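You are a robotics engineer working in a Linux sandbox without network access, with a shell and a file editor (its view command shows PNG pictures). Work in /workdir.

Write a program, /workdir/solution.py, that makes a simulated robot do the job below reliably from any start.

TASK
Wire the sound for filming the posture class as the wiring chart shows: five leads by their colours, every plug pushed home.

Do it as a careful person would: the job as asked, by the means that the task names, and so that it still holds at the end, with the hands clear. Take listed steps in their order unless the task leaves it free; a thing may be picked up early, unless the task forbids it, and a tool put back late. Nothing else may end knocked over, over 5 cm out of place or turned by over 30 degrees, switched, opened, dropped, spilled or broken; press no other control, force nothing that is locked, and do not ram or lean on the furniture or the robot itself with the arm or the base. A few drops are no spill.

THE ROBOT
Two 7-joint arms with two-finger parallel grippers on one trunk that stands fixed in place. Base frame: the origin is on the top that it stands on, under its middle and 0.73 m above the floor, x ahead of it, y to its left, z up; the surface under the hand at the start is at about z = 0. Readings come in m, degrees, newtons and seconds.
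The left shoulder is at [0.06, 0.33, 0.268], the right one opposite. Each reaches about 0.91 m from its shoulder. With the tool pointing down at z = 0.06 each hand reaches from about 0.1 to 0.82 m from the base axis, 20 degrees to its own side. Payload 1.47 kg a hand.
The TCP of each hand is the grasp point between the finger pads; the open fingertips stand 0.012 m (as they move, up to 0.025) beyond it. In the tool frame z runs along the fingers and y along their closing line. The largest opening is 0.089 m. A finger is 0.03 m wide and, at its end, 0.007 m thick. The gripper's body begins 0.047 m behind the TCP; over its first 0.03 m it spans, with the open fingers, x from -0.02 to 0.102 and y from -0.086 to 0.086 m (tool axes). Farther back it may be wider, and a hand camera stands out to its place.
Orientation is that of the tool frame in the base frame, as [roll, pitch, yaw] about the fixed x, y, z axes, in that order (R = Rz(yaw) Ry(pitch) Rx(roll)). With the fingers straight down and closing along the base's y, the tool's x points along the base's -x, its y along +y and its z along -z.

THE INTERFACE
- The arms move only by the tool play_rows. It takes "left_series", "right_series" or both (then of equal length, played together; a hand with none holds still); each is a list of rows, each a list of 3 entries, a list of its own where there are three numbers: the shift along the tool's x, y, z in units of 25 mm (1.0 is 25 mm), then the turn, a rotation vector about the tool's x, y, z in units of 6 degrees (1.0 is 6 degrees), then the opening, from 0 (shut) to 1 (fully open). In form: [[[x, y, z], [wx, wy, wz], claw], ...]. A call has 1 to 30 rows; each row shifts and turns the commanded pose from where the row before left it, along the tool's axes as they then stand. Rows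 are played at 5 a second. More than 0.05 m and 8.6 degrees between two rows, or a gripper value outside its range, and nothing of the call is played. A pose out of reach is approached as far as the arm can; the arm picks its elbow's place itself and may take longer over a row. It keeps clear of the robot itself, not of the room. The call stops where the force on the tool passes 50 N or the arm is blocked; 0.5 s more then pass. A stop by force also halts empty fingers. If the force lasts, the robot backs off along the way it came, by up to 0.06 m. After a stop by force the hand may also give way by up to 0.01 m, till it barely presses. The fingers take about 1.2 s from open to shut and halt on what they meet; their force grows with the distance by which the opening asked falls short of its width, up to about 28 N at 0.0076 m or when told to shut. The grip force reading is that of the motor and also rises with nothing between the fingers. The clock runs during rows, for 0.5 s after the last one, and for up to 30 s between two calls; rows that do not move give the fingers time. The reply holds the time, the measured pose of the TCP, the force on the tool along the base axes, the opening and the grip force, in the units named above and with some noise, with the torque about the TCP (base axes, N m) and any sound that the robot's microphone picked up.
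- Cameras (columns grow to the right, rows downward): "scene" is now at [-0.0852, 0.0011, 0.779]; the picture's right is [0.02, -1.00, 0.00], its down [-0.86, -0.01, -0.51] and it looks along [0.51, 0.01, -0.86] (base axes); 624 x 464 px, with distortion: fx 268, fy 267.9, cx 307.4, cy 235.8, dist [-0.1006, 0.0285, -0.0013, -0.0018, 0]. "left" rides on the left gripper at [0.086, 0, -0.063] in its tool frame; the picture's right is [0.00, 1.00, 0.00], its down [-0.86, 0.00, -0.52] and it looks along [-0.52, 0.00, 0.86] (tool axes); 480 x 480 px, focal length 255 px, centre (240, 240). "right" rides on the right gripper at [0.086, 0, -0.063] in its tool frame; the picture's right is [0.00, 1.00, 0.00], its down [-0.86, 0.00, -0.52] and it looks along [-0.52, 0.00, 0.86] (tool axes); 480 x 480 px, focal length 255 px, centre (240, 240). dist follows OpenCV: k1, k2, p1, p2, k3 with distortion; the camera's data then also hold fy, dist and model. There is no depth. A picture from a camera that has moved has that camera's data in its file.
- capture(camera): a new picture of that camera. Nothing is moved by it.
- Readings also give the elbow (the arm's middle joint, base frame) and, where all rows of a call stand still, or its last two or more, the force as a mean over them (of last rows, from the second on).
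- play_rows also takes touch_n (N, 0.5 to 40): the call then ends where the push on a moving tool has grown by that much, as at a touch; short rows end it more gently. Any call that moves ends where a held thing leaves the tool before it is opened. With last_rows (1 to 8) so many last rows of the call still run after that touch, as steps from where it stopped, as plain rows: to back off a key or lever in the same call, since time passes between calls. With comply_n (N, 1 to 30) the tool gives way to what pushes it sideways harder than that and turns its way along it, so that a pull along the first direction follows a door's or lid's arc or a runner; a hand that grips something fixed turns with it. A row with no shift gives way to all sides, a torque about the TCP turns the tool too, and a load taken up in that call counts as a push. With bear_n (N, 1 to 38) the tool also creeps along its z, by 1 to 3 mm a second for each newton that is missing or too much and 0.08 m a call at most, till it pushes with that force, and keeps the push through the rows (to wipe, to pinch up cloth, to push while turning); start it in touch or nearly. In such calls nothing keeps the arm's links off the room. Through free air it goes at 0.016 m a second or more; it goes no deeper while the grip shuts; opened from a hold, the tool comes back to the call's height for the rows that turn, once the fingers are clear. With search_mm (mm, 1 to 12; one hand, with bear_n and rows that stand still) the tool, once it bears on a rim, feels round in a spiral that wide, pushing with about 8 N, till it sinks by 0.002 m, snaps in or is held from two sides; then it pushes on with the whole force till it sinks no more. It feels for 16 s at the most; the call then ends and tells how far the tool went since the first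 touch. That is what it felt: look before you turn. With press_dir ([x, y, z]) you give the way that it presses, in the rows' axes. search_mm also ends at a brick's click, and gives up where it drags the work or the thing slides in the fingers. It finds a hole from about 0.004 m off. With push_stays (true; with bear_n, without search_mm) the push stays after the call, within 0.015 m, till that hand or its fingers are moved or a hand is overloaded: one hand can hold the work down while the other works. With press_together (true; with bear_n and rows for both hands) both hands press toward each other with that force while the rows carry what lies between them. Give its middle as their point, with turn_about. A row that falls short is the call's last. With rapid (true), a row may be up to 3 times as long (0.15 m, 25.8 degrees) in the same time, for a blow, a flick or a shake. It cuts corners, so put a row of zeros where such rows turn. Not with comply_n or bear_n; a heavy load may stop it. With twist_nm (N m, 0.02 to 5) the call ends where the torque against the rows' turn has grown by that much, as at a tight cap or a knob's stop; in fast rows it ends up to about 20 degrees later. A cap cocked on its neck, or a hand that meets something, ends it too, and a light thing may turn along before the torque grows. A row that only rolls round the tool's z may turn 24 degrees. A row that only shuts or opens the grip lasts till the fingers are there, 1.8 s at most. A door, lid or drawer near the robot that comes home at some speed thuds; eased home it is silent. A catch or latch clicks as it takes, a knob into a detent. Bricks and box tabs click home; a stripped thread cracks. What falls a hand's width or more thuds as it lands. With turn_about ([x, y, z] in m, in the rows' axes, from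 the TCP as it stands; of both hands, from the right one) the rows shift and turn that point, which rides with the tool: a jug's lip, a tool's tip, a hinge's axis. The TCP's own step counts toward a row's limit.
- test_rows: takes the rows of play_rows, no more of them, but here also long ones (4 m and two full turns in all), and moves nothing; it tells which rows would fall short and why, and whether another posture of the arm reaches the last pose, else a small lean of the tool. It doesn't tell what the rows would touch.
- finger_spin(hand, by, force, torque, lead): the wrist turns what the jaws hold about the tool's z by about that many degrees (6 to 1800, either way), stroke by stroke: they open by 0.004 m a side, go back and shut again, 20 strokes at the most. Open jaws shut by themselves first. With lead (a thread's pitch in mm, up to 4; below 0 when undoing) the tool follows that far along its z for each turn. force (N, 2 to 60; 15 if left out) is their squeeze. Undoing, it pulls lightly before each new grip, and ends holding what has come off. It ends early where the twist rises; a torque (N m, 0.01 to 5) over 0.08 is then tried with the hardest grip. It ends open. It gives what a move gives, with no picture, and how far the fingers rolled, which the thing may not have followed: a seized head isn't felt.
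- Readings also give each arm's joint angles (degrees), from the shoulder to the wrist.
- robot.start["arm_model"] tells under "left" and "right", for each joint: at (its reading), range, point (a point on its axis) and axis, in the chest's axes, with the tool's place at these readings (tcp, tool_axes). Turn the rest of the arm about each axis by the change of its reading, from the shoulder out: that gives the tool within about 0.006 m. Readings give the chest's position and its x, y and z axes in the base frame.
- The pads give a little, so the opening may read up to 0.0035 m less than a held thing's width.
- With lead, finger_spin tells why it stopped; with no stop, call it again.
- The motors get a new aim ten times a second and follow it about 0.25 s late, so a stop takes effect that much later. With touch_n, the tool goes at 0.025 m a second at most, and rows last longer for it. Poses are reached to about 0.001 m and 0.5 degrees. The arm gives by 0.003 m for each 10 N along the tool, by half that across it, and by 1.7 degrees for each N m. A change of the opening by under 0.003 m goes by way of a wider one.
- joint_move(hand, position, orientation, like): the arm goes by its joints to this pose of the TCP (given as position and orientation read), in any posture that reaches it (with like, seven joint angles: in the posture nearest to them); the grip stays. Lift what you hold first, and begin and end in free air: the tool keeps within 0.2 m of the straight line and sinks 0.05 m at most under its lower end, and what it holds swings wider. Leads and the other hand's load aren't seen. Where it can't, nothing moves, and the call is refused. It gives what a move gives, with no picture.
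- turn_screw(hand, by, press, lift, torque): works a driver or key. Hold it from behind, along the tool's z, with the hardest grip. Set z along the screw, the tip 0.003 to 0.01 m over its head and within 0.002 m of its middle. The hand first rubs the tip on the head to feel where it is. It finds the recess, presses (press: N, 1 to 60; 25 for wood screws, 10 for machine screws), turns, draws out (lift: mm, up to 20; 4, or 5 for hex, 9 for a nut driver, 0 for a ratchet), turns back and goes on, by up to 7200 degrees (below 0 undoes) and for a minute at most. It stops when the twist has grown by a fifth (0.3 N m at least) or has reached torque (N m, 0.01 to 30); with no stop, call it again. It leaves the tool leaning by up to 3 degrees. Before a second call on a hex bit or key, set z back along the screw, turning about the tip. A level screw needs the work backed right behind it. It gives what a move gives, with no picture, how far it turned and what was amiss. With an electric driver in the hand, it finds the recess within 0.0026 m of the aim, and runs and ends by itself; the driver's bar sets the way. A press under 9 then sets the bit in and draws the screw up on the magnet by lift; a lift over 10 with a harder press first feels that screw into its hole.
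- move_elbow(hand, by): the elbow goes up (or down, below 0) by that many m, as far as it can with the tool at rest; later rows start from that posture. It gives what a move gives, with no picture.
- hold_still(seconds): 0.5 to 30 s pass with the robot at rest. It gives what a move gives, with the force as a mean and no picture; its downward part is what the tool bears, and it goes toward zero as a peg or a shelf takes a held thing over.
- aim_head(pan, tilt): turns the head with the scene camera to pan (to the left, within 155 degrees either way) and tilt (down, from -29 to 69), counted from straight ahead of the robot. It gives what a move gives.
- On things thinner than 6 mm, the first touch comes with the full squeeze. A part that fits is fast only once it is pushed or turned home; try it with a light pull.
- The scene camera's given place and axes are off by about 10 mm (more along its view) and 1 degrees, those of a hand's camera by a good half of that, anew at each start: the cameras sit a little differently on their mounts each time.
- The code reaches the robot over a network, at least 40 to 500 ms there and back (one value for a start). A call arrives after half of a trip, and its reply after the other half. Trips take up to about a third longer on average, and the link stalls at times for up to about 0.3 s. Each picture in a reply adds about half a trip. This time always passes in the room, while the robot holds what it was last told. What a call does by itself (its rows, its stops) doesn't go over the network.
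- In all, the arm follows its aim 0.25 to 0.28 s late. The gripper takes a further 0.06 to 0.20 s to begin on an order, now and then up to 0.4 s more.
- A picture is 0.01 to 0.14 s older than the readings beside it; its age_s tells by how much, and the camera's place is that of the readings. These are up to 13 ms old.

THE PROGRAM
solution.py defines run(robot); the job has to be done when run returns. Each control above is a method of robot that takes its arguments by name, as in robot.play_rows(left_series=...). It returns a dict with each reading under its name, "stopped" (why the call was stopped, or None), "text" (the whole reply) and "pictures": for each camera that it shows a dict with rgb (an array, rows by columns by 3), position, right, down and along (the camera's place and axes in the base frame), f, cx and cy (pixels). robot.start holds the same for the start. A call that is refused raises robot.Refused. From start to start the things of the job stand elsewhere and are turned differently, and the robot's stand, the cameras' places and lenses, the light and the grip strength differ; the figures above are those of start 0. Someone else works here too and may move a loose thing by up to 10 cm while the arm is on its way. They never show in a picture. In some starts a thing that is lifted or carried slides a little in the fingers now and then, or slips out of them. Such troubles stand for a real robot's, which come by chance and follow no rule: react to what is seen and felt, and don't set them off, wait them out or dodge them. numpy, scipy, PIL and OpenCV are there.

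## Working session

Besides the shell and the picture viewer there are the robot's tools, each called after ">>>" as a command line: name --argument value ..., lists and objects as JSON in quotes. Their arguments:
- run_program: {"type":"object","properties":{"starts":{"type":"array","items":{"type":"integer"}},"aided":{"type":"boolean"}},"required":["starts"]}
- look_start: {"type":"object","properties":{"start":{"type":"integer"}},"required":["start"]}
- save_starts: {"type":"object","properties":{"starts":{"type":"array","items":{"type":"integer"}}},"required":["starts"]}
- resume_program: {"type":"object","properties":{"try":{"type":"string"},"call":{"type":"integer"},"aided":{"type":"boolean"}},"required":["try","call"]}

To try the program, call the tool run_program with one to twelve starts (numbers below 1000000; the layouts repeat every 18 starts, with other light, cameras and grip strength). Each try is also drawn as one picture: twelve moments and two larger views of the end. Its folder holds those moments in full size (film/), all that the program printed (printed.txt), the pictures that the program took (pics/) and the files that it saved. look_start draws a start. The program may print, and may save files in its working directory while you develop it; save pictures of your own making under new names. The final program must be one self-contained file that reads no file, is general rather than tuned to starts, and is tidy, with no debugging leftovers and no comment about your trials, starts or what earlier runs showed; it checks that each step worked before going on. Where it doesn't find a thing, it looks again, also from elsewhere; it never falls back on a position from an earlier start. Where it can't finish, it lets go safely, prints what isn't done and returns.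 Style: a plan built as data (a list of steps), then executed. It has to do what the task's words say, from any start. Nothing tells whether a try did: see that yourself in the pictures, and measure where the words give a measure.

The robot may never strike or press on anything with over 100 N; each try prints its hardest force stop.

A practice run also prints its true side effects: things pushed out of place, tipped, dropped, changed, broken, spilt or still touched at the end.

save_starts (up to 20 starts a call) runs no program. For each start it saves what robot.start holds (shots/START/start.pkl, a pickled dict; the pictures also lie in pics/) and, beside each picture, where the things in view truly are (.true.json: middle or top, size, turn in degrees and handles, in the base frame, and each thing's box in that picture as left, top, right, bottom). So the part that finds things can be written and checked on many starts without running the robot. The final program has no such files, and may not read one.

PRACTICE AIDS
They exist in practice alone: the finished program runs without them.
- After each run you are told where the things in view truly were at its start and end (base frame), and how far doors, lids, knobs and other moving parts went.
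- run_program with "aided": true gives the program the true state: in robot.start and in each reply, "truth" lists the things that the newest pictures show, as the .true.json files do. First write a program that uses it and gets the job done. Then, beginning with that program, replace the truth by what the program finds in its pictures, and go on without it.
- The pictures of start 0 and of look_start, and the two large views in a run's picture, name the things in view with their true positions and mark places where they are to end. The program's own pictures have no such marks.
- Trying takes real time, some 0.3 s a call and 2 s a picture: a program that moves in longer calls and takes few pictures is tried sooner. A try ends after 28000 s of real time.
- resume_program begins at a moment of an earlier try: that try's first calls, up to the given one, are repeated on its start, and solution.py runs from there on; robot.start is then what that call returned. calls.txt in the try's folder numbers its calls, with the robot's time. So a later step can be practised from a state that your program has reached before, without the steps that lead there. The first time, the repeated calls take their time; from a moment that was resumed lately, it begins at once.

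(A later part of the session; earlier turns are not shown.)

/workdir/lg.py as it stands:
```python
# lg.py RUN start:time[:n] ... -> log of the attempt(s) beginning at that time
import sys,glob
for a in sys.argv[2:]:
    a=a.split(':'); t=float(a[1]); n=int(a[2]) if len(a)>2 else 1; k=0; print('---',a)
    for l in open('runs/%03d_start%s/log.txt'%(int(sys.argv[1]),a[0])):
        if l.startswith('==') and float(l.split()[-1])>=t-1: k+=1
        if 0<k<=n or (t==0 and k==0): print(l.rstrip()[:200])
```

```bash
cd /workdir; grep -avE "^canting|^canted|MOVED" runs/045_start52/log.txt | cut -c1-230 | sed 's/gap=//g; s/\([ []\)0\./\1./g'
```

```text
taut -22 0 [.206 .07 .043] F=[.7, -1.2, -0.3] .0069 the force on t F=[-0.2, .5, -8.2] .0701 the force on t [([.185, .098, .025], 34.0, 91), ([.334, -0.289, .007], 163.0, 95), ([.381, -0.258, .063], -87.0, 57)
16 [.201 .081 .044] F=[4.4, -9.4, .7] .0069 F=[-4.6, 9.3, -9.5] .0701 [([.181, .109, .025], 31.0, 91), ([.332, -0.283, .007], 166.0, 95), ([.378, -0.252, .063], -86.0, 57)]
20 [.201 .087 .046] F=[5.3, -13.6, 1.7] .0069 F=[-6.1, 13.7, -9.7] .0701 [([.181, .115, .027], 30.0, 90), ([.331, -0.28, .007], 168.0, 95), ([.376, -0.249, .063], -86.0, 57)]
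24 [.198 .09 .044] F=[8.2, -17.9, 1.5] .0069 F=[-7.1, 18.0, -9.4] .0701 [([.177, .119, .026], 31.0, 91), ([.33, -0.277, .007], 129.0, 93), ([.375, -0.246, .063], -85.0, 57)]
28 [.196 .094 .044] F=[9.1, -21.0, 2.2] .0069 F=[-10.3, 21.2, -10.9] .0701 [([.176, .123, .026], 30.0, 91), ([.33, -0.275, .007], 159.0, 93), ([.374, -0.244, .063], -85.0, 57)]
32 [.196 .098 .045] F=[10.3, -24.0, 1.8] .0069 F=[-10.5, 24.8, -10.6] .0701 [([.176, .127, .026], 27.0, 90), ([.329, -0.273, .007], 162.0, 92), ([.372, -0.241, .063], -85.0, 57)]
36 [.192 .102 .046] F=[12.7, -28.5, 3.2] .0069 F=[-12.2, 28.0, -12.3] .0701 [([.173, .13, .027], 14.0, 88), ([.327, -0.27, .006], 167.0, 92), ([.371, -0.238, .064], -85.0, 58)]
40 [.191 .106 .044] F=[13.3, -29.9, 3.6] .0073 F=[-13.0, 29.8, -11.7] .0701 [([.172, .132, .024], 3.0, 85), ([.327, -0.27, .006], 169.0, 91), ([.37, -0.237, .064], -85.0, 58)]
44 [.19 .109 .043] F=[14.0, -31.5, 4.2] .0073 F=[-14.0, 31.8, -12.3] .0701 [([.171, .135, .023], 4.0, 85), ([.326, -0.268, .006], 176.0, 91), ([.369, -0.236, .064], -85.0, 58)]
48 [.188 .113 .045] F=[16.0, -35.0, 3.8] .0073 F=[-16.2, 35.8, -12.4] .0701 [([.169, .139, .025], 1.0, 85), ([.325, -0.265, .006], -177.0, 91), ([.368, -0.233, .064], -84.0, 58)]
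52 [.187 .117 .046] F=[15.9, -37.6, 4.1] .0073 F=[-16.3, 38.5, -10.6] .0701 [([.169, .142, .025], 1.0, 85), ([.324, -0.263, .006], -171.0, 90), ([.367, -0.231, .065], -84.0, 58)]
56 [.187 .121 .045] F=[18.1, -40.7, 5.3] .0073 F=[-18.7, 41.1, -12.0] .0701 [([.169, .146, .025], 2.0, 85), ([.322, -0.261, .006], -172.0, 90), ([.366, -0.229, .064], -84.0, 58)]
taut 8 12 [.315 .108 .036] F=[-0.3, -2.5, .5] .0073 the force on t F=[.3, 1.7, -8.8] .0701 the force on t [([.304, .138, .017], -1.0, 88), ([.336, -0.277, .006], -158.0, 90), ([.372, -0.239, .067], -73.0, 57)
16 [.318 .117 .039] F=[-0.8, -13.0, 1.4] .0073 F=[.4, 12.6, -10.7] .0701 [([.307, .148, .021], -4.0, 87), ([.335, -0.271, .006], -155.0, 89), ([.37, -0.233, .068], -73.0, 57)]
20 [.318 .123 .037] F=[-0.3, -19.6, 2.7] .0073 F=[.6, 20.2, -11.5] .0701 [([.307, .154, .018], -3.0, 88), ([.334, -0.267, .006], -158.0, 90), ([.369, -0.229, .067], -73.0, 57)]
24 [.318 .128 .037] F=[.0, -28.3, 4.0] .0073 F=[.9, 23.9, -11.4] .0701 [([.308, .159, .018], -3.0, 88), ([.333, -0.265, .006], -160.0, 90), ([.368, -0.228, .068], -73.0, 57)]
28 [.319 .132 .036] F=[-0.9, -31.9, 4.2] .0073 F=[1.3, 30.0, -12.7] .0701 [([.308, .163, .018], .0, 88), ([.332, -0.261, .006], -160.0, 90), ([.366, -0.226, .068], -73.0, 58)]
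32 [.32 .139 .037] F=[-1.5, -35.4, 5.6] .0073 F=[.6, 34.4, -13.2] .0704 [([.309, .169, .018], -2.0, 88), ([.33, -0.256, .006], -162.0, 90), ([.363, -0.225, .068], -73.0, 58)]
36 [.32 .145 .036] F=[-1.1, -31.4, 4.6] .0073 F=[.8, 33.9, -6.5] .0712 [([.309, .176, .017], 1.0, 88), ([.328, -0.251, .006], -165.0, 90), ([.361, -0.222, .068], -76.0, 57)]
40 [.322 .146 .037] F=[-1.3, -35.0, 4.9] .0073 F=[1.4, 34.3, -7.1] .0712 [([.311, .177, .019], -1.0, 88), ([.328, -0.251, .006], -172.0, 91), ([.361, -0.222, .068], -77.0, 57)]
44 [.321 .148 .036] F=[-0.8, -42.0, 6.0] .0073 F=[.9, 37.1, -9.9] .0712 [([.311, .179, .017], -3.0, 88), ([.328, -0.251, .007], 180.0, 93), ([.361, -0.222, .068], -77.0, 57)]
taut 0 0 [.331 .106 .043] F=[-0.5, -3.6, -1.3] .0073 the force on t F=[-1.0, 3.4, -3.4] .0712 the force on t [([.324, .136, .023], -14.0, 86), ([.338, -0.287, .007], 141.0, 93), ([.382, -0.254, .064], -86.0, 53
16 [.334 .116 .044] F=[.1, -14.5, 2.6] .0073 F=[-0.1, 14.6, -6.4] .0712 [([.326, .147, .024], -15.0, 86), ([.337, -0.281, .007], 149.0, 94), ([.381, -0.248, .064], -86.0, 53)]
20 [.33 .122 .043] F=[.0, -20.4, 2.2] .0073 F=[.4, 20.2, -6.6] .0712 [([.324, .153, .023], -14.0, 86), ([.336, -0.278, .007], 156.0, 94), ([.38, -0.245, .064], -85.0, 53)]
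24 [.331 .128 .044] F=[.3, -25.8, 2.6] .0073 F=[.6, 25.1, -8.8] .0712 [([.324, .159, .024], -16.0, 86), ([.335, -0.274, .007], 156.0, 94), ([.378, -0.241, .064], -85.0, 53)]
28 [.331 .132 .043] F=[.0, -28.8, 3.1] .0073 F=[-1.1, 29.2, -9.0] .0712 [([.324, .163, .023], -15.0, 86), ([.334, -0.271, .007], 156.0, 95), ([.377, -0.238, .064], -85.0, 53)]
32 [.331 .136 .043] F=[-0.5, -32.2, 3.3] .0073 F=[-0.6, 32.9, -9.8] .0712 [([.323, .166, .023], -16.0, 86), ([.333, -0.269, .007], 158.0, 95), ([.376, -0.236, .064], -85.0, 53)]
36 [.331 .14 .045] F=[.2, -36.5, 3.5] .0073 F=[.2, 36.5, -11.5] .0712 [([.323, .171, .025], -15.0, 86), ([.333, -0.267, .007], 159.0, 94), ([.376, -0.234, .064], -85.0, 53)]
40 [.331 .144 .043] F=[-0.5, -41.9, 4.1] .0073 F=[.1, 42.9, -12.5] .0712 [([.324, .175, .023], -16.0, 86), ([.332, -0.264, .006], 166.0, 92), ([.375, -0.231, .064], -85.0, 53)]
trapped {Lead(colour='green', hue=124, saturation=0.34, length=0.45, radius=0.006, pin=0.014, pin_radius=0.0018)}
```

```bash
cd /workdir
python3 lg.py 40 43:317 | cut -c1-170 | head -50; python3 pv.py 40 3 440 43:340:3:h 43:340:3
```

```text
--- ['43', '317']
== green MUSIC t 316.8
move [ 0.267 -0.303 0.006] -120 left G(22,0,50,0) -15 9.2 [ 67. 32. -8. 103. 78. 47. -118.]
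close 0.95 0.008 [ 2. 2. -0.] TRUE [-1. 0.5 2. ] tilt 80
then G(22,0,50,0) -15 8.7 2
close 0.94 0.008 [-0. 1. -0.] TRUE [-0.9 -0.3 2. ] tilt 80
shut 0.012 [-0.8 0.8 -0.6] TRUE [-1.9 -2.3 2. ] tilt 79
before -15 [ 66. -1. -2. 138. -66. 32. -76.] F=[1.0, -1.1, 0.0] gap=0.012
cover {}
hover slid 2.6 side 0.2 ring [ 1.6 -1. 0. ] TRUE [-2.2 1. -1.1] tilt 11 F=[0.1, 0.6, 0.1] gap=0.0114
 tap [ 0. 0. -0.5] [-0.6 0.2 -0. ] 0.08 F=[-0.7, 0.0, 0.5] gap=0.0114 the force on t
 tap [ 1.5 0. -0.1] [ 1.6 -0.2 -0. ] 0.04 F=[-0.3, 0.1, 0.4] gap=0.0114 the force on t
 tap [-3. 0. -0.] [-3.2 -0.1 -2.5] 0.91 F=[0.2, 1.1, 2.0] gap=0.0114 the force on t
 try [-3.1 -0.2 -3.4] F=[0.3, 3.0, 3.7] gap=0.0114
 tap [-3.2 0. -0.1] [-3. -0.1 -2.4] 0.98 F=[-1.0, -1.0, 0.1] gap=0.0114 the force on t
 try [-2.8 -0. -3.2] F=[-2.2, 0.3, 4.2] gap=0.0114
 tap [-3.2 0. -0.4] [-3.2 0.3 -1.3] 0.9 F=[0.4, -0.6, -0.5] gap=0.0114 the force on t
 try [-3.2 -0.3 -3.5] F=[0.4, -1.5, 4.6] gap=0.0114
 tap [-3.2 -0.2 -0.4] [-3.7 -0.5 -2.8] 0.97 F=[0.2, -0.1, -0.3] gap=0.0114 the force on t
 try [-3.6 -0.3 -3.9] F=[-1.0, 1.4, 4.8] gap=0.0114
 tap [-3.7 -0.5 -0.8] [-3.4 -0.9 -1.1] 0.58 F=[0.5, 0.5, 1.0] gap=0.0114 the force on t
 try [-3.7 -0.9 -2.5] F=[0.4, 0.8, -0.2] gap=0.0114 the force on t
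 tap [-4. 0.3 -0.6] [-4.1 -0.2 -1.5] 0.58 F=[0.0, -0.4, 0.2] gap=0.0114 the force on t
 try [-4.5 -0.7 -3.9] F=[-0.3, 0.0, 5.8] gap=0.0114
 tap [-3.5 0.5 -0.6] [-4.1 -0.1 -2.9] 0.92 F=[0.1, -1.3, 0.5] gap=0.0114 the force on t
 try [-3.9 0.1 -3.6] F=[-2.0, -0.6, 5.4] gap=0.0114
 tap [-4. 0.5 -1. ] [-4.1 -0.1 -2.5] 0.75 F=[-0.1, -0.1, 0.8] gap=0.0114 the force on t
 try [-3.7 -0.3 -3.6] F=[-1.5, 1.5, 5.2] gap=0.0114
 tap [-4.2 0.5 -1.5] [-4.1 -0.5 -2.7] 0.33 F=[0.7, -1.6, 0.3] gap=0.0114 the force on t
 tap [-4.5 0.3 -1.7] [-4.3 0.2 -1.4] 0.18 F=[1.0, -0.7, 0.8] gap=0.0114 the force on t
 tap [ 0. 0. -1.8] [ 0.2 -0.2 -0.3] 0.03 F=[0.9, -0.8, 0.5] gap=0.0114 the force on t
 tap [-4. 0. -0.5] [-3.9 -0.4 -2.4] 0.94 F=[1.2, -0.3, 0.8] gap=0.0114 the force on t
 try [-4.2 -0.7 -3.7] F=[0.6, 2.3, 5.6] gap=0.0114
 tap [-4. 0. -0.8] [-4.1 -0.1 -3.1] 0.95 F=[0.6, -0.3, -1.2] gap=0.0114 the force on t
 try [-4.1 -0.8 -3.9] F=[-0.1, -0.1, 0.8] gap=0.0114 the force on t
 tap [-4. 0.3 -0.8] [-3.4 -0.1 -2.5] 0.89 F=[0.6, -2.3, 0.9] gap=0.0114 the force on t
 try [-3.8 -0.4 -4. ] F=[-1.1, 0.0, 4.8] gap=0.0114
 tap [-4. 0.5 -1.2] [-3.5 -0.2 -1.9] 0.71 F=[0.7, 0.5, 0.2] gap=0.0114 the force on t
 try [-3.6 -0.2 -4.1] F=[0.4, -0.6, 1.7] gap=0.0114 the force on t
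 tap [-4.2 0.5 -1.5] [-4. 0.3 -2.3] 0.4 F=[-0.5, -2.3, 0.4] gap=0.0114 the force on t
SETBACK plug the green lead into MUSIC the pin did not find the hole
lay [ 0.25 -0.298 0.006] -121
overlay [('green', 'blue', 2), ('red', 'purple', 3)]
overlay [('green', 'blue', 2), ('red', 'purple', 3)]
overlay [('green', 'blue', 2), ('red', 'purple', 3)]
```

View /workdir/v/a.png

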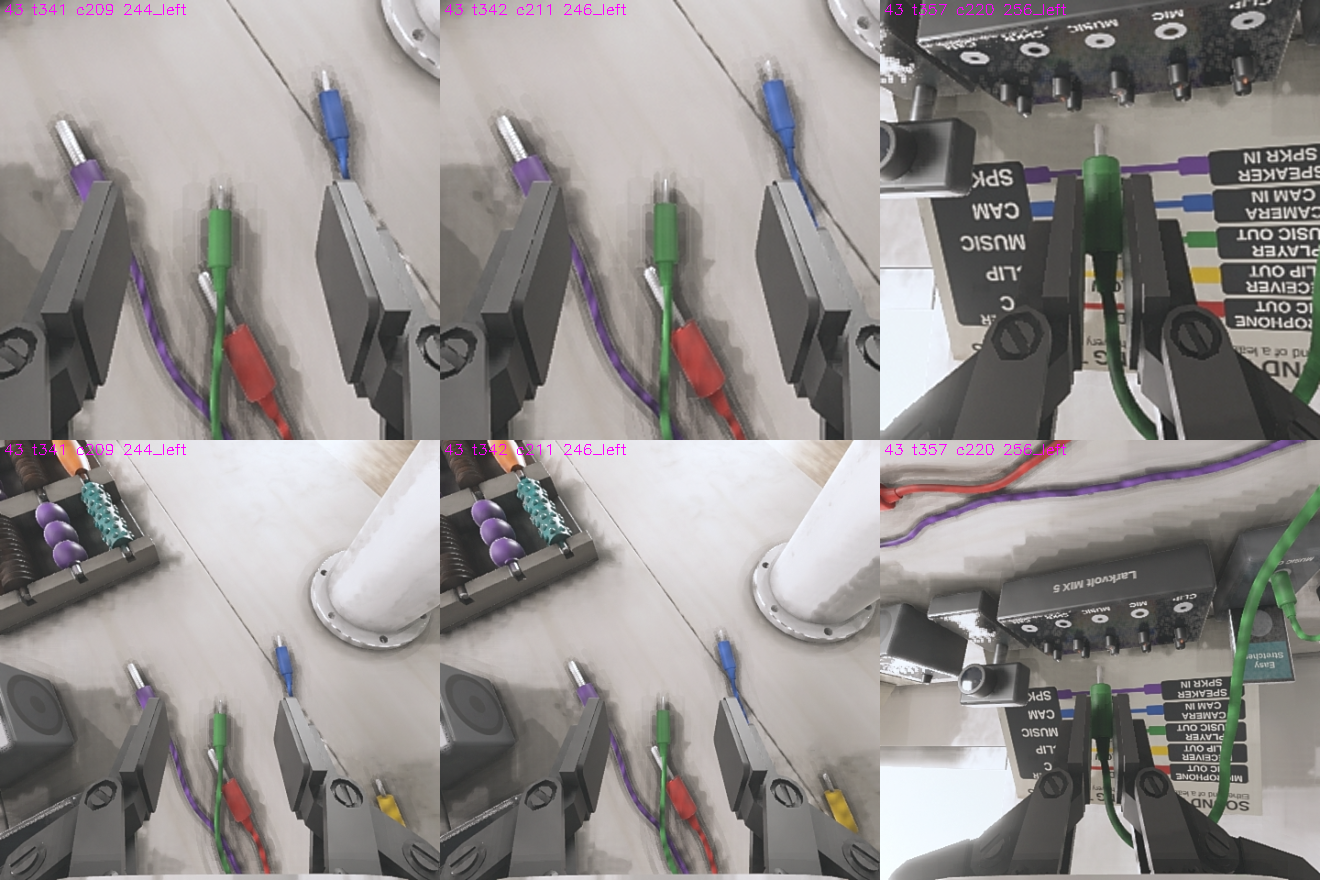

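```bash
cd /workdir && wc src/*.py && sed -n 1,330p src/p4.py
```

```text
    24    132   1683 src/dev.py
   536   2990  24191 src/p1.py
   210   1261  10750 src/p2.py
   190   1363  10778 src/p3.py
   992   6421  56757 src/p4.py
    21     95   1409 src/res.py
    86    228   5262 src/t_job.py
    40    145   2499 src/t_probe.py
    31     99   1481 src/t_survey.py
     8     43    612 src/x_a.py
    15     60   1054 src/x_b.py
     1      3     17 src/x_t.py
  2154  12840 116493 total
# ---------------------------------------------------------------- grasps

GRIP_BACK = 0.022
SHIFT_LIFT = 0.04
JUST_OFF = 0.0008


@dataclass(frozen=True)
class Grasp:
    """A way to take a lying plug: how far behind its shoulder, and how the hand is turned, leant and rolled.

    Farther back the grasp is on the cable, which may run aside of the plug's axis, bent away from it and at a higher level.
    """
    back: float = GRIP_BACK
    skew: float = 0
    lean: float = 50
    roll: float = 0
    aside: float = 0
    bend: float = 0
    level: float = JUST_OFF
    on_cable: bool = False

    @property
    def tail(self):
        return np.hypot(self.back, self.aside)

    @property
    def penalty(self):
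        place = 2.5 + 15 * (self.tail + self.level) if self.on_cable else 50 * abs(self.back - 0.016)
        return place + abs(wrap(2 * self.skew)) / 6.5 + abs(self.roll) / 4

    @property
    def tread(self):
        """Half the length over which the pads come down beside the plug."""
        return 0.008 if self.lean > 40 else 0.016

    def width(self, lead):
        return 2 * (CABLE_RADIUS if self.on_cable else lead.radius)

    def gap(self, lead):
        a, play = np.radians(self.skew), 0.005 if self.on_cable else 0.002 if self.roll else 0.0035
        return self.width(lead) / abs(np.cos(a)) + 2 * (self.tread * abs(np.tan(a)) + play)

    def spot(self, plug):
        return np.r_[(plug.at(-self.back) + self.aside * np.cross(UP, plug.direction))[:2], self.width(plug.lead) / 2]

    def azimuth(self, plug):
        return azimuth_of(plug.direction) + self.bend + self.skew

    def pose(self, plug):
        """The hand's pose with the fingers astride the plug and their lowest corner at the grasp's level."""
        roll = axis_rotation(heading(self.azimuth(plug)), np.radians(self.roll))
        R = roll @ leaning(self.azimuth(plug), self.lean)
        p = self.spot(plug) - R @ [-FINGER_HALF * np.sign(self.lean), 0, FINGER_END]
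        outer = self.gap(plug.lead) / 2 + FINGER_THICK
        lowest = min((p + R @ [x, y, FINGER_END])[2] for x, y in product((-FINGER_HALF, FINGER_HALF), (-outer, outer)))
        return p + roll[:, 2] * (self.level - lowest) / roll[2, 2], R

    def squared(self, plug):
        """The plug as it lies once the pads have shut on it."""
        direction = heading(azimuth_of(plug.direction) + wrap(2 * self.skew) / 2)
        return Plug(plug.lead, plug.at(-self.back) + direction * self.back, direction)

    def crowding(self, plug, views):
        """Square millimetres of stray cable under the fingers and between them; at a cable, also of what runs over it."""
        grid = level_grid(np.r_[self.spot(plug)[:2], self.level + 0.002], self.tread - 0.001,
                          self.gap(plug.lead) / 2 + FINGER_THICK, 0.001, self.azimuth(plug))
        others = set(LEADS) - {plug.lead}
        if self.on_cable:
            return overhung(views, grid, others).sum()
        return (covered(views, grid, others) if self.back > BODY else covered(views, grid, LEADS, plug)).sum()


APPROACH_PENALTIES = {0: 0, 15: 0.4, -15: 0.6, 30: 1.2, -30: 2.5, 45: 3, -45: 5}
CANT, HARDEST_PULL = 58, 37
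RAKE_STROKES = (None, (-0.003, 0.026), (-0.003, 0.032), (0.022, -0.004))
PLUGGING_GRASPS = [Grasp(skew=skew) for skew in (0, 6, -6, 12, -12)]
PULLING_GRASPS = [Grasp(BODY + FINGER_HALF + 0.003, skew + reverse, 0) for skew, reverse in product((0, 12, -12), (0, 180))]
SHIFTING_GRASPS = [Grasp(back, skew + reverse, lean, roll)
                   for back, reverse in product((0.022, 0.014, 0.006, 0.033), (0, 180))
                   for skew, lean, roll in [*product((0, 15, -15, 30, -30), (50, 25, 0), (0,)),
                                            *product((0, 15, -15), (0, 25), (10, -10, 18, -18))]]


def cable_grasps(plug, course):
    """Grasps along the course of the cable behind the plug."""
    grasps = []
    for nearer, point, farther in islice(zip(course, course[1:], course[2:]), 0, None, 2):
        offset, bend = point - plug.shoulder, azimuth_of(nearer - farther) - azimuth_of(plug.direction)
        levels = {max(point[2] - sink, JUST_OFF) for sink in (0.008, 0.0017)} if point[2] > 0.008 else {JUST_OFF}
        grasps += [Grasp(-dot(offset, plug.direction), reverse, lean, 0, dot(offset, np.cross(UP, plug.direction)), bend, level, True)
                   for reverse, lean, level in product((0, 180), (0, 30), levels)]
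    return [grasp for grasp in grasps if grasp.tail > BODY + RELIEF]


def trailing(end, start, goal):
    """Where the end of a cable comes to lie when a point of it is drawn over the table from the start to the goal."""
    tail, way = (end - start) * [1, 1, 0], (goal - start) * [1, 1, 0]
    angle = 2 * np.arctan(np.tan(angle_about(UP, -way, tail) / 2) * np.exp(-norm(way) / norm(tail)))
    return goal + norm(tail) * heading(azimuth_of(-way) + np.degrees(angle))


def upright_pose(held, place, approach):
    """The hand's pose, reaching in towards that azimuth, with the held plug upright and its shoulder at the place."""
    R = leaning(approach + 180, -40)
    pointing = R @ held.direction
    R = axis_rotation(unit(pointing - UP), np.pi) @ axis_rotation(pointing, np.pi) @ R
    return place - R @ held.shoulder, R


def in_tool(plug, pose):
    return plug.carried(pose, (np.zeros(3), np.eye(3)))


def in_room(held, pose):
    return held.carried((np.zeros(3), np.eye(3)), pose)


def at_level(pose, z):
    return np.r_[pose[0][:2], z], pose[1]


def effort(plug, place):
    """How much of a move it is from where a plug lies to another place."""
    return norm(place.at(-GRIP_BACK) - plug.at(-GRIP_BACK)) / 0.06 + abs(np.degrees(angle_about(UP, plug.direction, place.direction))) / 25


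def picking_routes(arm, grasp, plug, height):
    """The arm's routes to look at a plug, take it and lift it to that height; the elbow may sink on the way down."""
    pose = grasp.pose(plug)
    stops = [(shifted(pose, UP * 0.09), 0.012), (shifted(pose, UP * 0.035), 0.0005), (pose, 0.0005),
             (at_level(pose, height), 0.015 if height > 0.1 else 0.0005)]
    return arm.routes(stops, gap=grasp.gap(plug.lead), other_at=Arm.PARKED, elbow_room=0.06)


def plugging_stops(held, socket, approach):
    """Stops backwards: with the plug home, over the socket, and in the air before it."""
    home = upright_pose(held, socket.place, approach)
    hover = shifted(home, UP * (held.lead.pin + 0.012))
    before = at_level(shifted(hover, -heading(approach) * 0.07), max(CARRY_HEIGHT, hover[0][2]))
    return [(home, 0.0005), (hover, 0.004), (before, 0.015)]


def canting(arm, socket, grip, drawn_out, yaw):
    """The hand's poses that draw a gripped device out of its row and roll it over its outer edge, just off the table."""
    ahead, foot, poses = heading(socket.turn), socket.place * [1, 1, 0], []
    edge, pivot = foot + arm.side * socket.half_width * np.cross(UP, ahead), foot + 0.03 * ahead
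    for part in np.linspace(0, 1, 4):
        tip = axis_rotation(ahead, np.radians(-arm.side * CANT * part))
        turn = axis_rotation(UP, np.radians(-arm.side * yaw * min(0.5 + 1.5 * part, 1)))
        place = pivot + turn @ (edge + tip @ (grip[0] - edge) - pivot) + [-drawn_out, -arm.side * 0.025 * part, 0.006]
        poses.append((place, turn @ tip @ grip[1]))
    return poses


@dataclass
class Move:
    """A planned pick; without an approach the plug is only to be shifted to a better place."""
    cost: float
    arm: Arm
    plug: Plug
    grasp: Grasp
    posture: np.ndarray
    approach: float = None

    def resembles(self, arm, pose):
        p, R = self.grasp.pose(self.plug)
        return arm is self.arm and norm(p - pose[0]) < 0.03 and turn_between(R, pose[1]) < 20


class HoleFinder:
    """What is believed about where the hole's mouth lies from the pin's tip: ahead, to the left and upwards.

    A light tap stops on the panel or, near the hole, lower down in its funnel; each tap narrows the belief.
    """

    STEP = 0.00025

    def __init__(self, lead, doubt):
        self.width, self.depth = lead.pin_radius * 1.2, lead.pin_radius * 1.3
        self.ahead, self.left, self.up = np.meshgrid(*(np.arange(-reach, reach, self.STEP) for reach in (0.011, 0.004, 0.005)), indexing="ij")
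        self.belief = np.prod([(1 + (offset / spread) ** 2) ** -power for offset, spread, power in
                               ((self.ahead, doubt, 1.2), (self.left, 0.001, 2), (self.up + 0.0005, 0.0014, 3))], axis=0)

    def miss(self, spot):
        return np.hypot(self.ahead - spot[0], self.left - spot[1])

    def aim(self):
        """The most promising spot for the next tap, at the likeliest level of the panel."""
        best = ndimage.gaussian_filter(self.belief.sum(axis=2), 0.35 * self.width / self.STEP, mode="constant").argmax()
        return np.array([self.ahead[..., 0].flat[best], self.left[..., 0].flat[best], np.average(self.up, weights=self.belief)])

    def note_tap(self, spot):
        """Takes in where a tap stopped; gives the chance that the pin is in the funnel."""
        miss = self.miss(spot)
        level = self.up - self.depth * np.maximum(1 - miss / self.width, 0)
        self.belief *= np.exp(-0.5 * ((spot[2] - level) / 0.0004) ** 2) + 0.01 + 0.3 * ((miss < 0.0007) & (spot[2] < level))
        self.belief /= self.belief.sum()
        return self.belief[miss < 0.6 * self.width].sum()

    def note_refusal(self, spot):
        """Takes in that the pin did not slide in when it was pressed here."""
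        self.belief *= np.clip(self.miss(spot) / (0.6 * self.width), 0.45, 1) ** 3


# ---------------------------------------------------------------- the workplace

SURVEY_STANDS = [((0.33, 0.25, 0.34), 0, 10), ((0.3, 0.46, 0.33), 0, 20), ((0.42, 0.40, 0.35), 120, 5),
                 ((0.38, 0.04, 0.31), 50, 10), ((0.17, -0.04, 0.21), 25, 58), ((0.3, -0.2, 0.34), 0, 10)]
MORE_SURVEY_STANDS = [((0.46, 0.44, 0.38), 150, 5), ((0.38, 0.33, 0.38), 0, 5), ((0.36, 0.14, 0.36), 0, 10),
                      ((0.44, -0.3, 0.38), 60, 0)]
OVERVIEW_STANDS = [((0.25, 0.21, 0.38), 0, 12)]
MORE_OVERVIEW_STANDS = [((0.38, 0.3, 0.38), 0, 5), ((0.3, 0.46, 0.36), 0, 10), ((0.16, 0.06, 0.33), 0, 5), ((0.36, 0.04, 0.34), 30, 5)]


class Cell:
    """The robot at its table, with what it has seen there."""

    def __init__(self, robot):
        self.robot, self.reading = robot, robot.start
        self.arms = {name: Arm(self, name) for name in HANDS}
        self.sockets, self.views, self.trapped, self.snapped = {}, [], set(), False

    def call(self, control, **arguments):
        try:
            reply = getattr(self.robot, control)(**arguments)
        except self.robot.Refused as refusal:
            log("refused", control, refusal, np.round(arguments.get("like", 0)), [a.joints.round() for a in self.arms.values()], arguments.get("hand"))  #DEV
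            raise Refusal(f"{control} was refused: {refusal}") from None
        self.reading = {**self.reading, **reply}
        self.snapped |= "snap" in reply["text"]
        watch(self, control, reply)  #DEV
        return reply

    def anchors(self, lead):
        """Where the lead rises from the sockets that it is plugged into."""
        return [socket.place + UP * (BODY + RELIEF) for socket in self.sockets.values() if socket.lead == lead]

    def obstacles(self):
        """Upright boxes over the wall, the door, the chart, the things to the right, the devices and their plugs."""
        wall = (0.95, 0, 0, 0.25, 1.0, 1.5)
        if len(self.sockets) < len(PANELS):
            return [wall, (0.82, 0.93, 0, 0.25, 0.5, 1.5), (0.78, 0, 0, 0.25, 1.0, 0.28), (0.4, -0.8, 0, 0.25, 0.42, 0.06),
                    (0.46, 0, 0, 0.14, 0.55, 0.12), (0.48, 0.33, 0, 0.12, 0.18, 0.19)]
        x, y, _ = self.sockets["MUSIC"].place
        return [wall, (x + 0.45, y + 0.98, 0, 0.25, 0.5, 1.5),
                (x + 0.3, y + 0.04, 0, 0.18, 0.22, 0.1), (x + 0.3, y + 0.04, 0, 0.135, 0.22, 0.27),
                (0.3, y - 0.8, 0, 0.2, 0.42, 0.055), (0.7, -0.9, 0, 0.2, 0.42, 0.3)] + self.device_boxes()

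    def device_boxes(self):
        standing = [(*socket.place[:2], 0, socket.lead.radius, socket.lead.radius, socket.place[2] + BODY + RELIEF)
                    for socket in self.sockets.values() if socket.lead]
        return standing + [box for socket in self.sockets.values() for box in socket.device_boxes()]

    def among_leads(self, places, allowed=0.0):
        """Whether a hand at these places would be low over the devices, where the plugged leads arch."""
        front = min((socket.place[0] - 0.03 for socket in self.sockets.values() if socket.lead), default=np.inf)
        return (places[:, 0] > max(front, allowed + 0.02)) & (np.abs(places[:, 1]) < 0.5) & (places[:, 2] < 0.27)

    # ------------------------------------------------------------ looking

    def looks(self, stands, hands=HANDS):
        """Pictures from stands of (camera place, azimuth, tilt), given for the left arm and mirrored for the right."""
        views = []
        for arm in sorted((self.arms[hand] for hand in hands), key=lambda arm: arm.side * arm.pose[0][1]):
            for (x, y, z), azimuth, tilt in stands:
                for make_room in (y < 0.2, True):
                    try:
                        if make_room:
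                            arm.other.park()
                        arm.go(camera_pose((x, y * arm.side, z), azimuth * arm.side, tilt))
                        arm.set_gap(FULL_GAP)
                        views.append(arm.look())
                        break
                    except Setback:
                        log("stand", (x, y, z))  #DEV
                        continue
        return views

    def survey(self, wanted):
        """Finds and names the empty sockets, these above all; the first time, it also learns how the hand cameras sit."""
        arms, sightings, views, found = list(self.arms.values()), [], [], {}
        for stands in (SURVEY_STANDS, MORE_SURVEY_STANDS):
            new = self.looks(stands)
            views += new
            sightings += [(view, pixel) for view in new
                          for pixel in find_rings(view, np.array([0.45, 0, 0.045]), 0.2, 0.58, scales=(0.93, 1.1))]
            if sightings and not self.sockets:
                for tolerance in (0.014, 0.004):
                    calibrate(arms, group_sightings(sightings, tolerance, 2))
            if sightings:
                found = name_sockets(group_sightings(sightings, 0.002, 2), 0.45 if self.sockets else 0.25)
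            if wanted <= set(found):
                break
        log("survey", {k: ((v.place - self.sockets[k].place) * 1000).round() for k, v in found.items() if k in self.sockets})  #DEV
        if not self.sockets:
            if not wanted <= set(found):
                raise Setback("not all of the sockets were found")
            for arm in arms:
                arm.white = colour_cast([view for view in views if view.arm is arm])
            self.sockets = found
        moved = [socket for label, socket in found.items()
                 if not self.sockets[label].lead and norm(socket.place - self.sockets[label].place) < 0.16]
        for socket in moved:
            self.relocate(self.sockets[socket.label], socket.place, socket.turn)
        for socket in moved:
            self.sockets[socket.label].place = socket.place

    def relocate(self, socket, place, turn):
        """Notes a socket's new place; the other sockets of the mixer go with it."""
        R, old, by = axis_rotation(UP, np.radians(turn - socket.turn)), socket.place, turn - socket.turn
        for other in self.sockets.values():
            if other is socket or other.on_mixer and socket.on_mixer:
                other.place, other.turn = place + R @ (other.place - old), other.turn + by

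    def track(self, socket):
        """Checks a socket's place in the last pictures, else from close by; if it is not where it was, surveys afresh."""
        x, y, _ = socket.place
        close_by = [((x - 0.07, abs(y) + 0.07 * (not socket.on_mixer), 0.35), 0, 10)]
        if not (self.confirm(socket, self.views) or self.confirm(socket, self.looks(close_by, [HANDS[int(y < 0)]]))):
            self.survey({socket.label})

    def confirm(self, socket, views):
        """Whether the pictures show a ring of the socket's device about where it was; if so, notes its place."""
        neighbours = [other for other in self.sockets.values() if other.on_mixer and socket.on_mixer and not other.lead]
        for ring in [socket] + neighbours:
            places = [view.at_height(pixel, ring.place[2]) for view, pixel in self.ring_sightings(ring, views)]
            if places and norm(np.mean(places, axis=0) - ring.place) < (0.008 if ring is socket else 0.003):
                self.relocate(ring, np.mean(places, axis=0), ring.turn)
                return True
```

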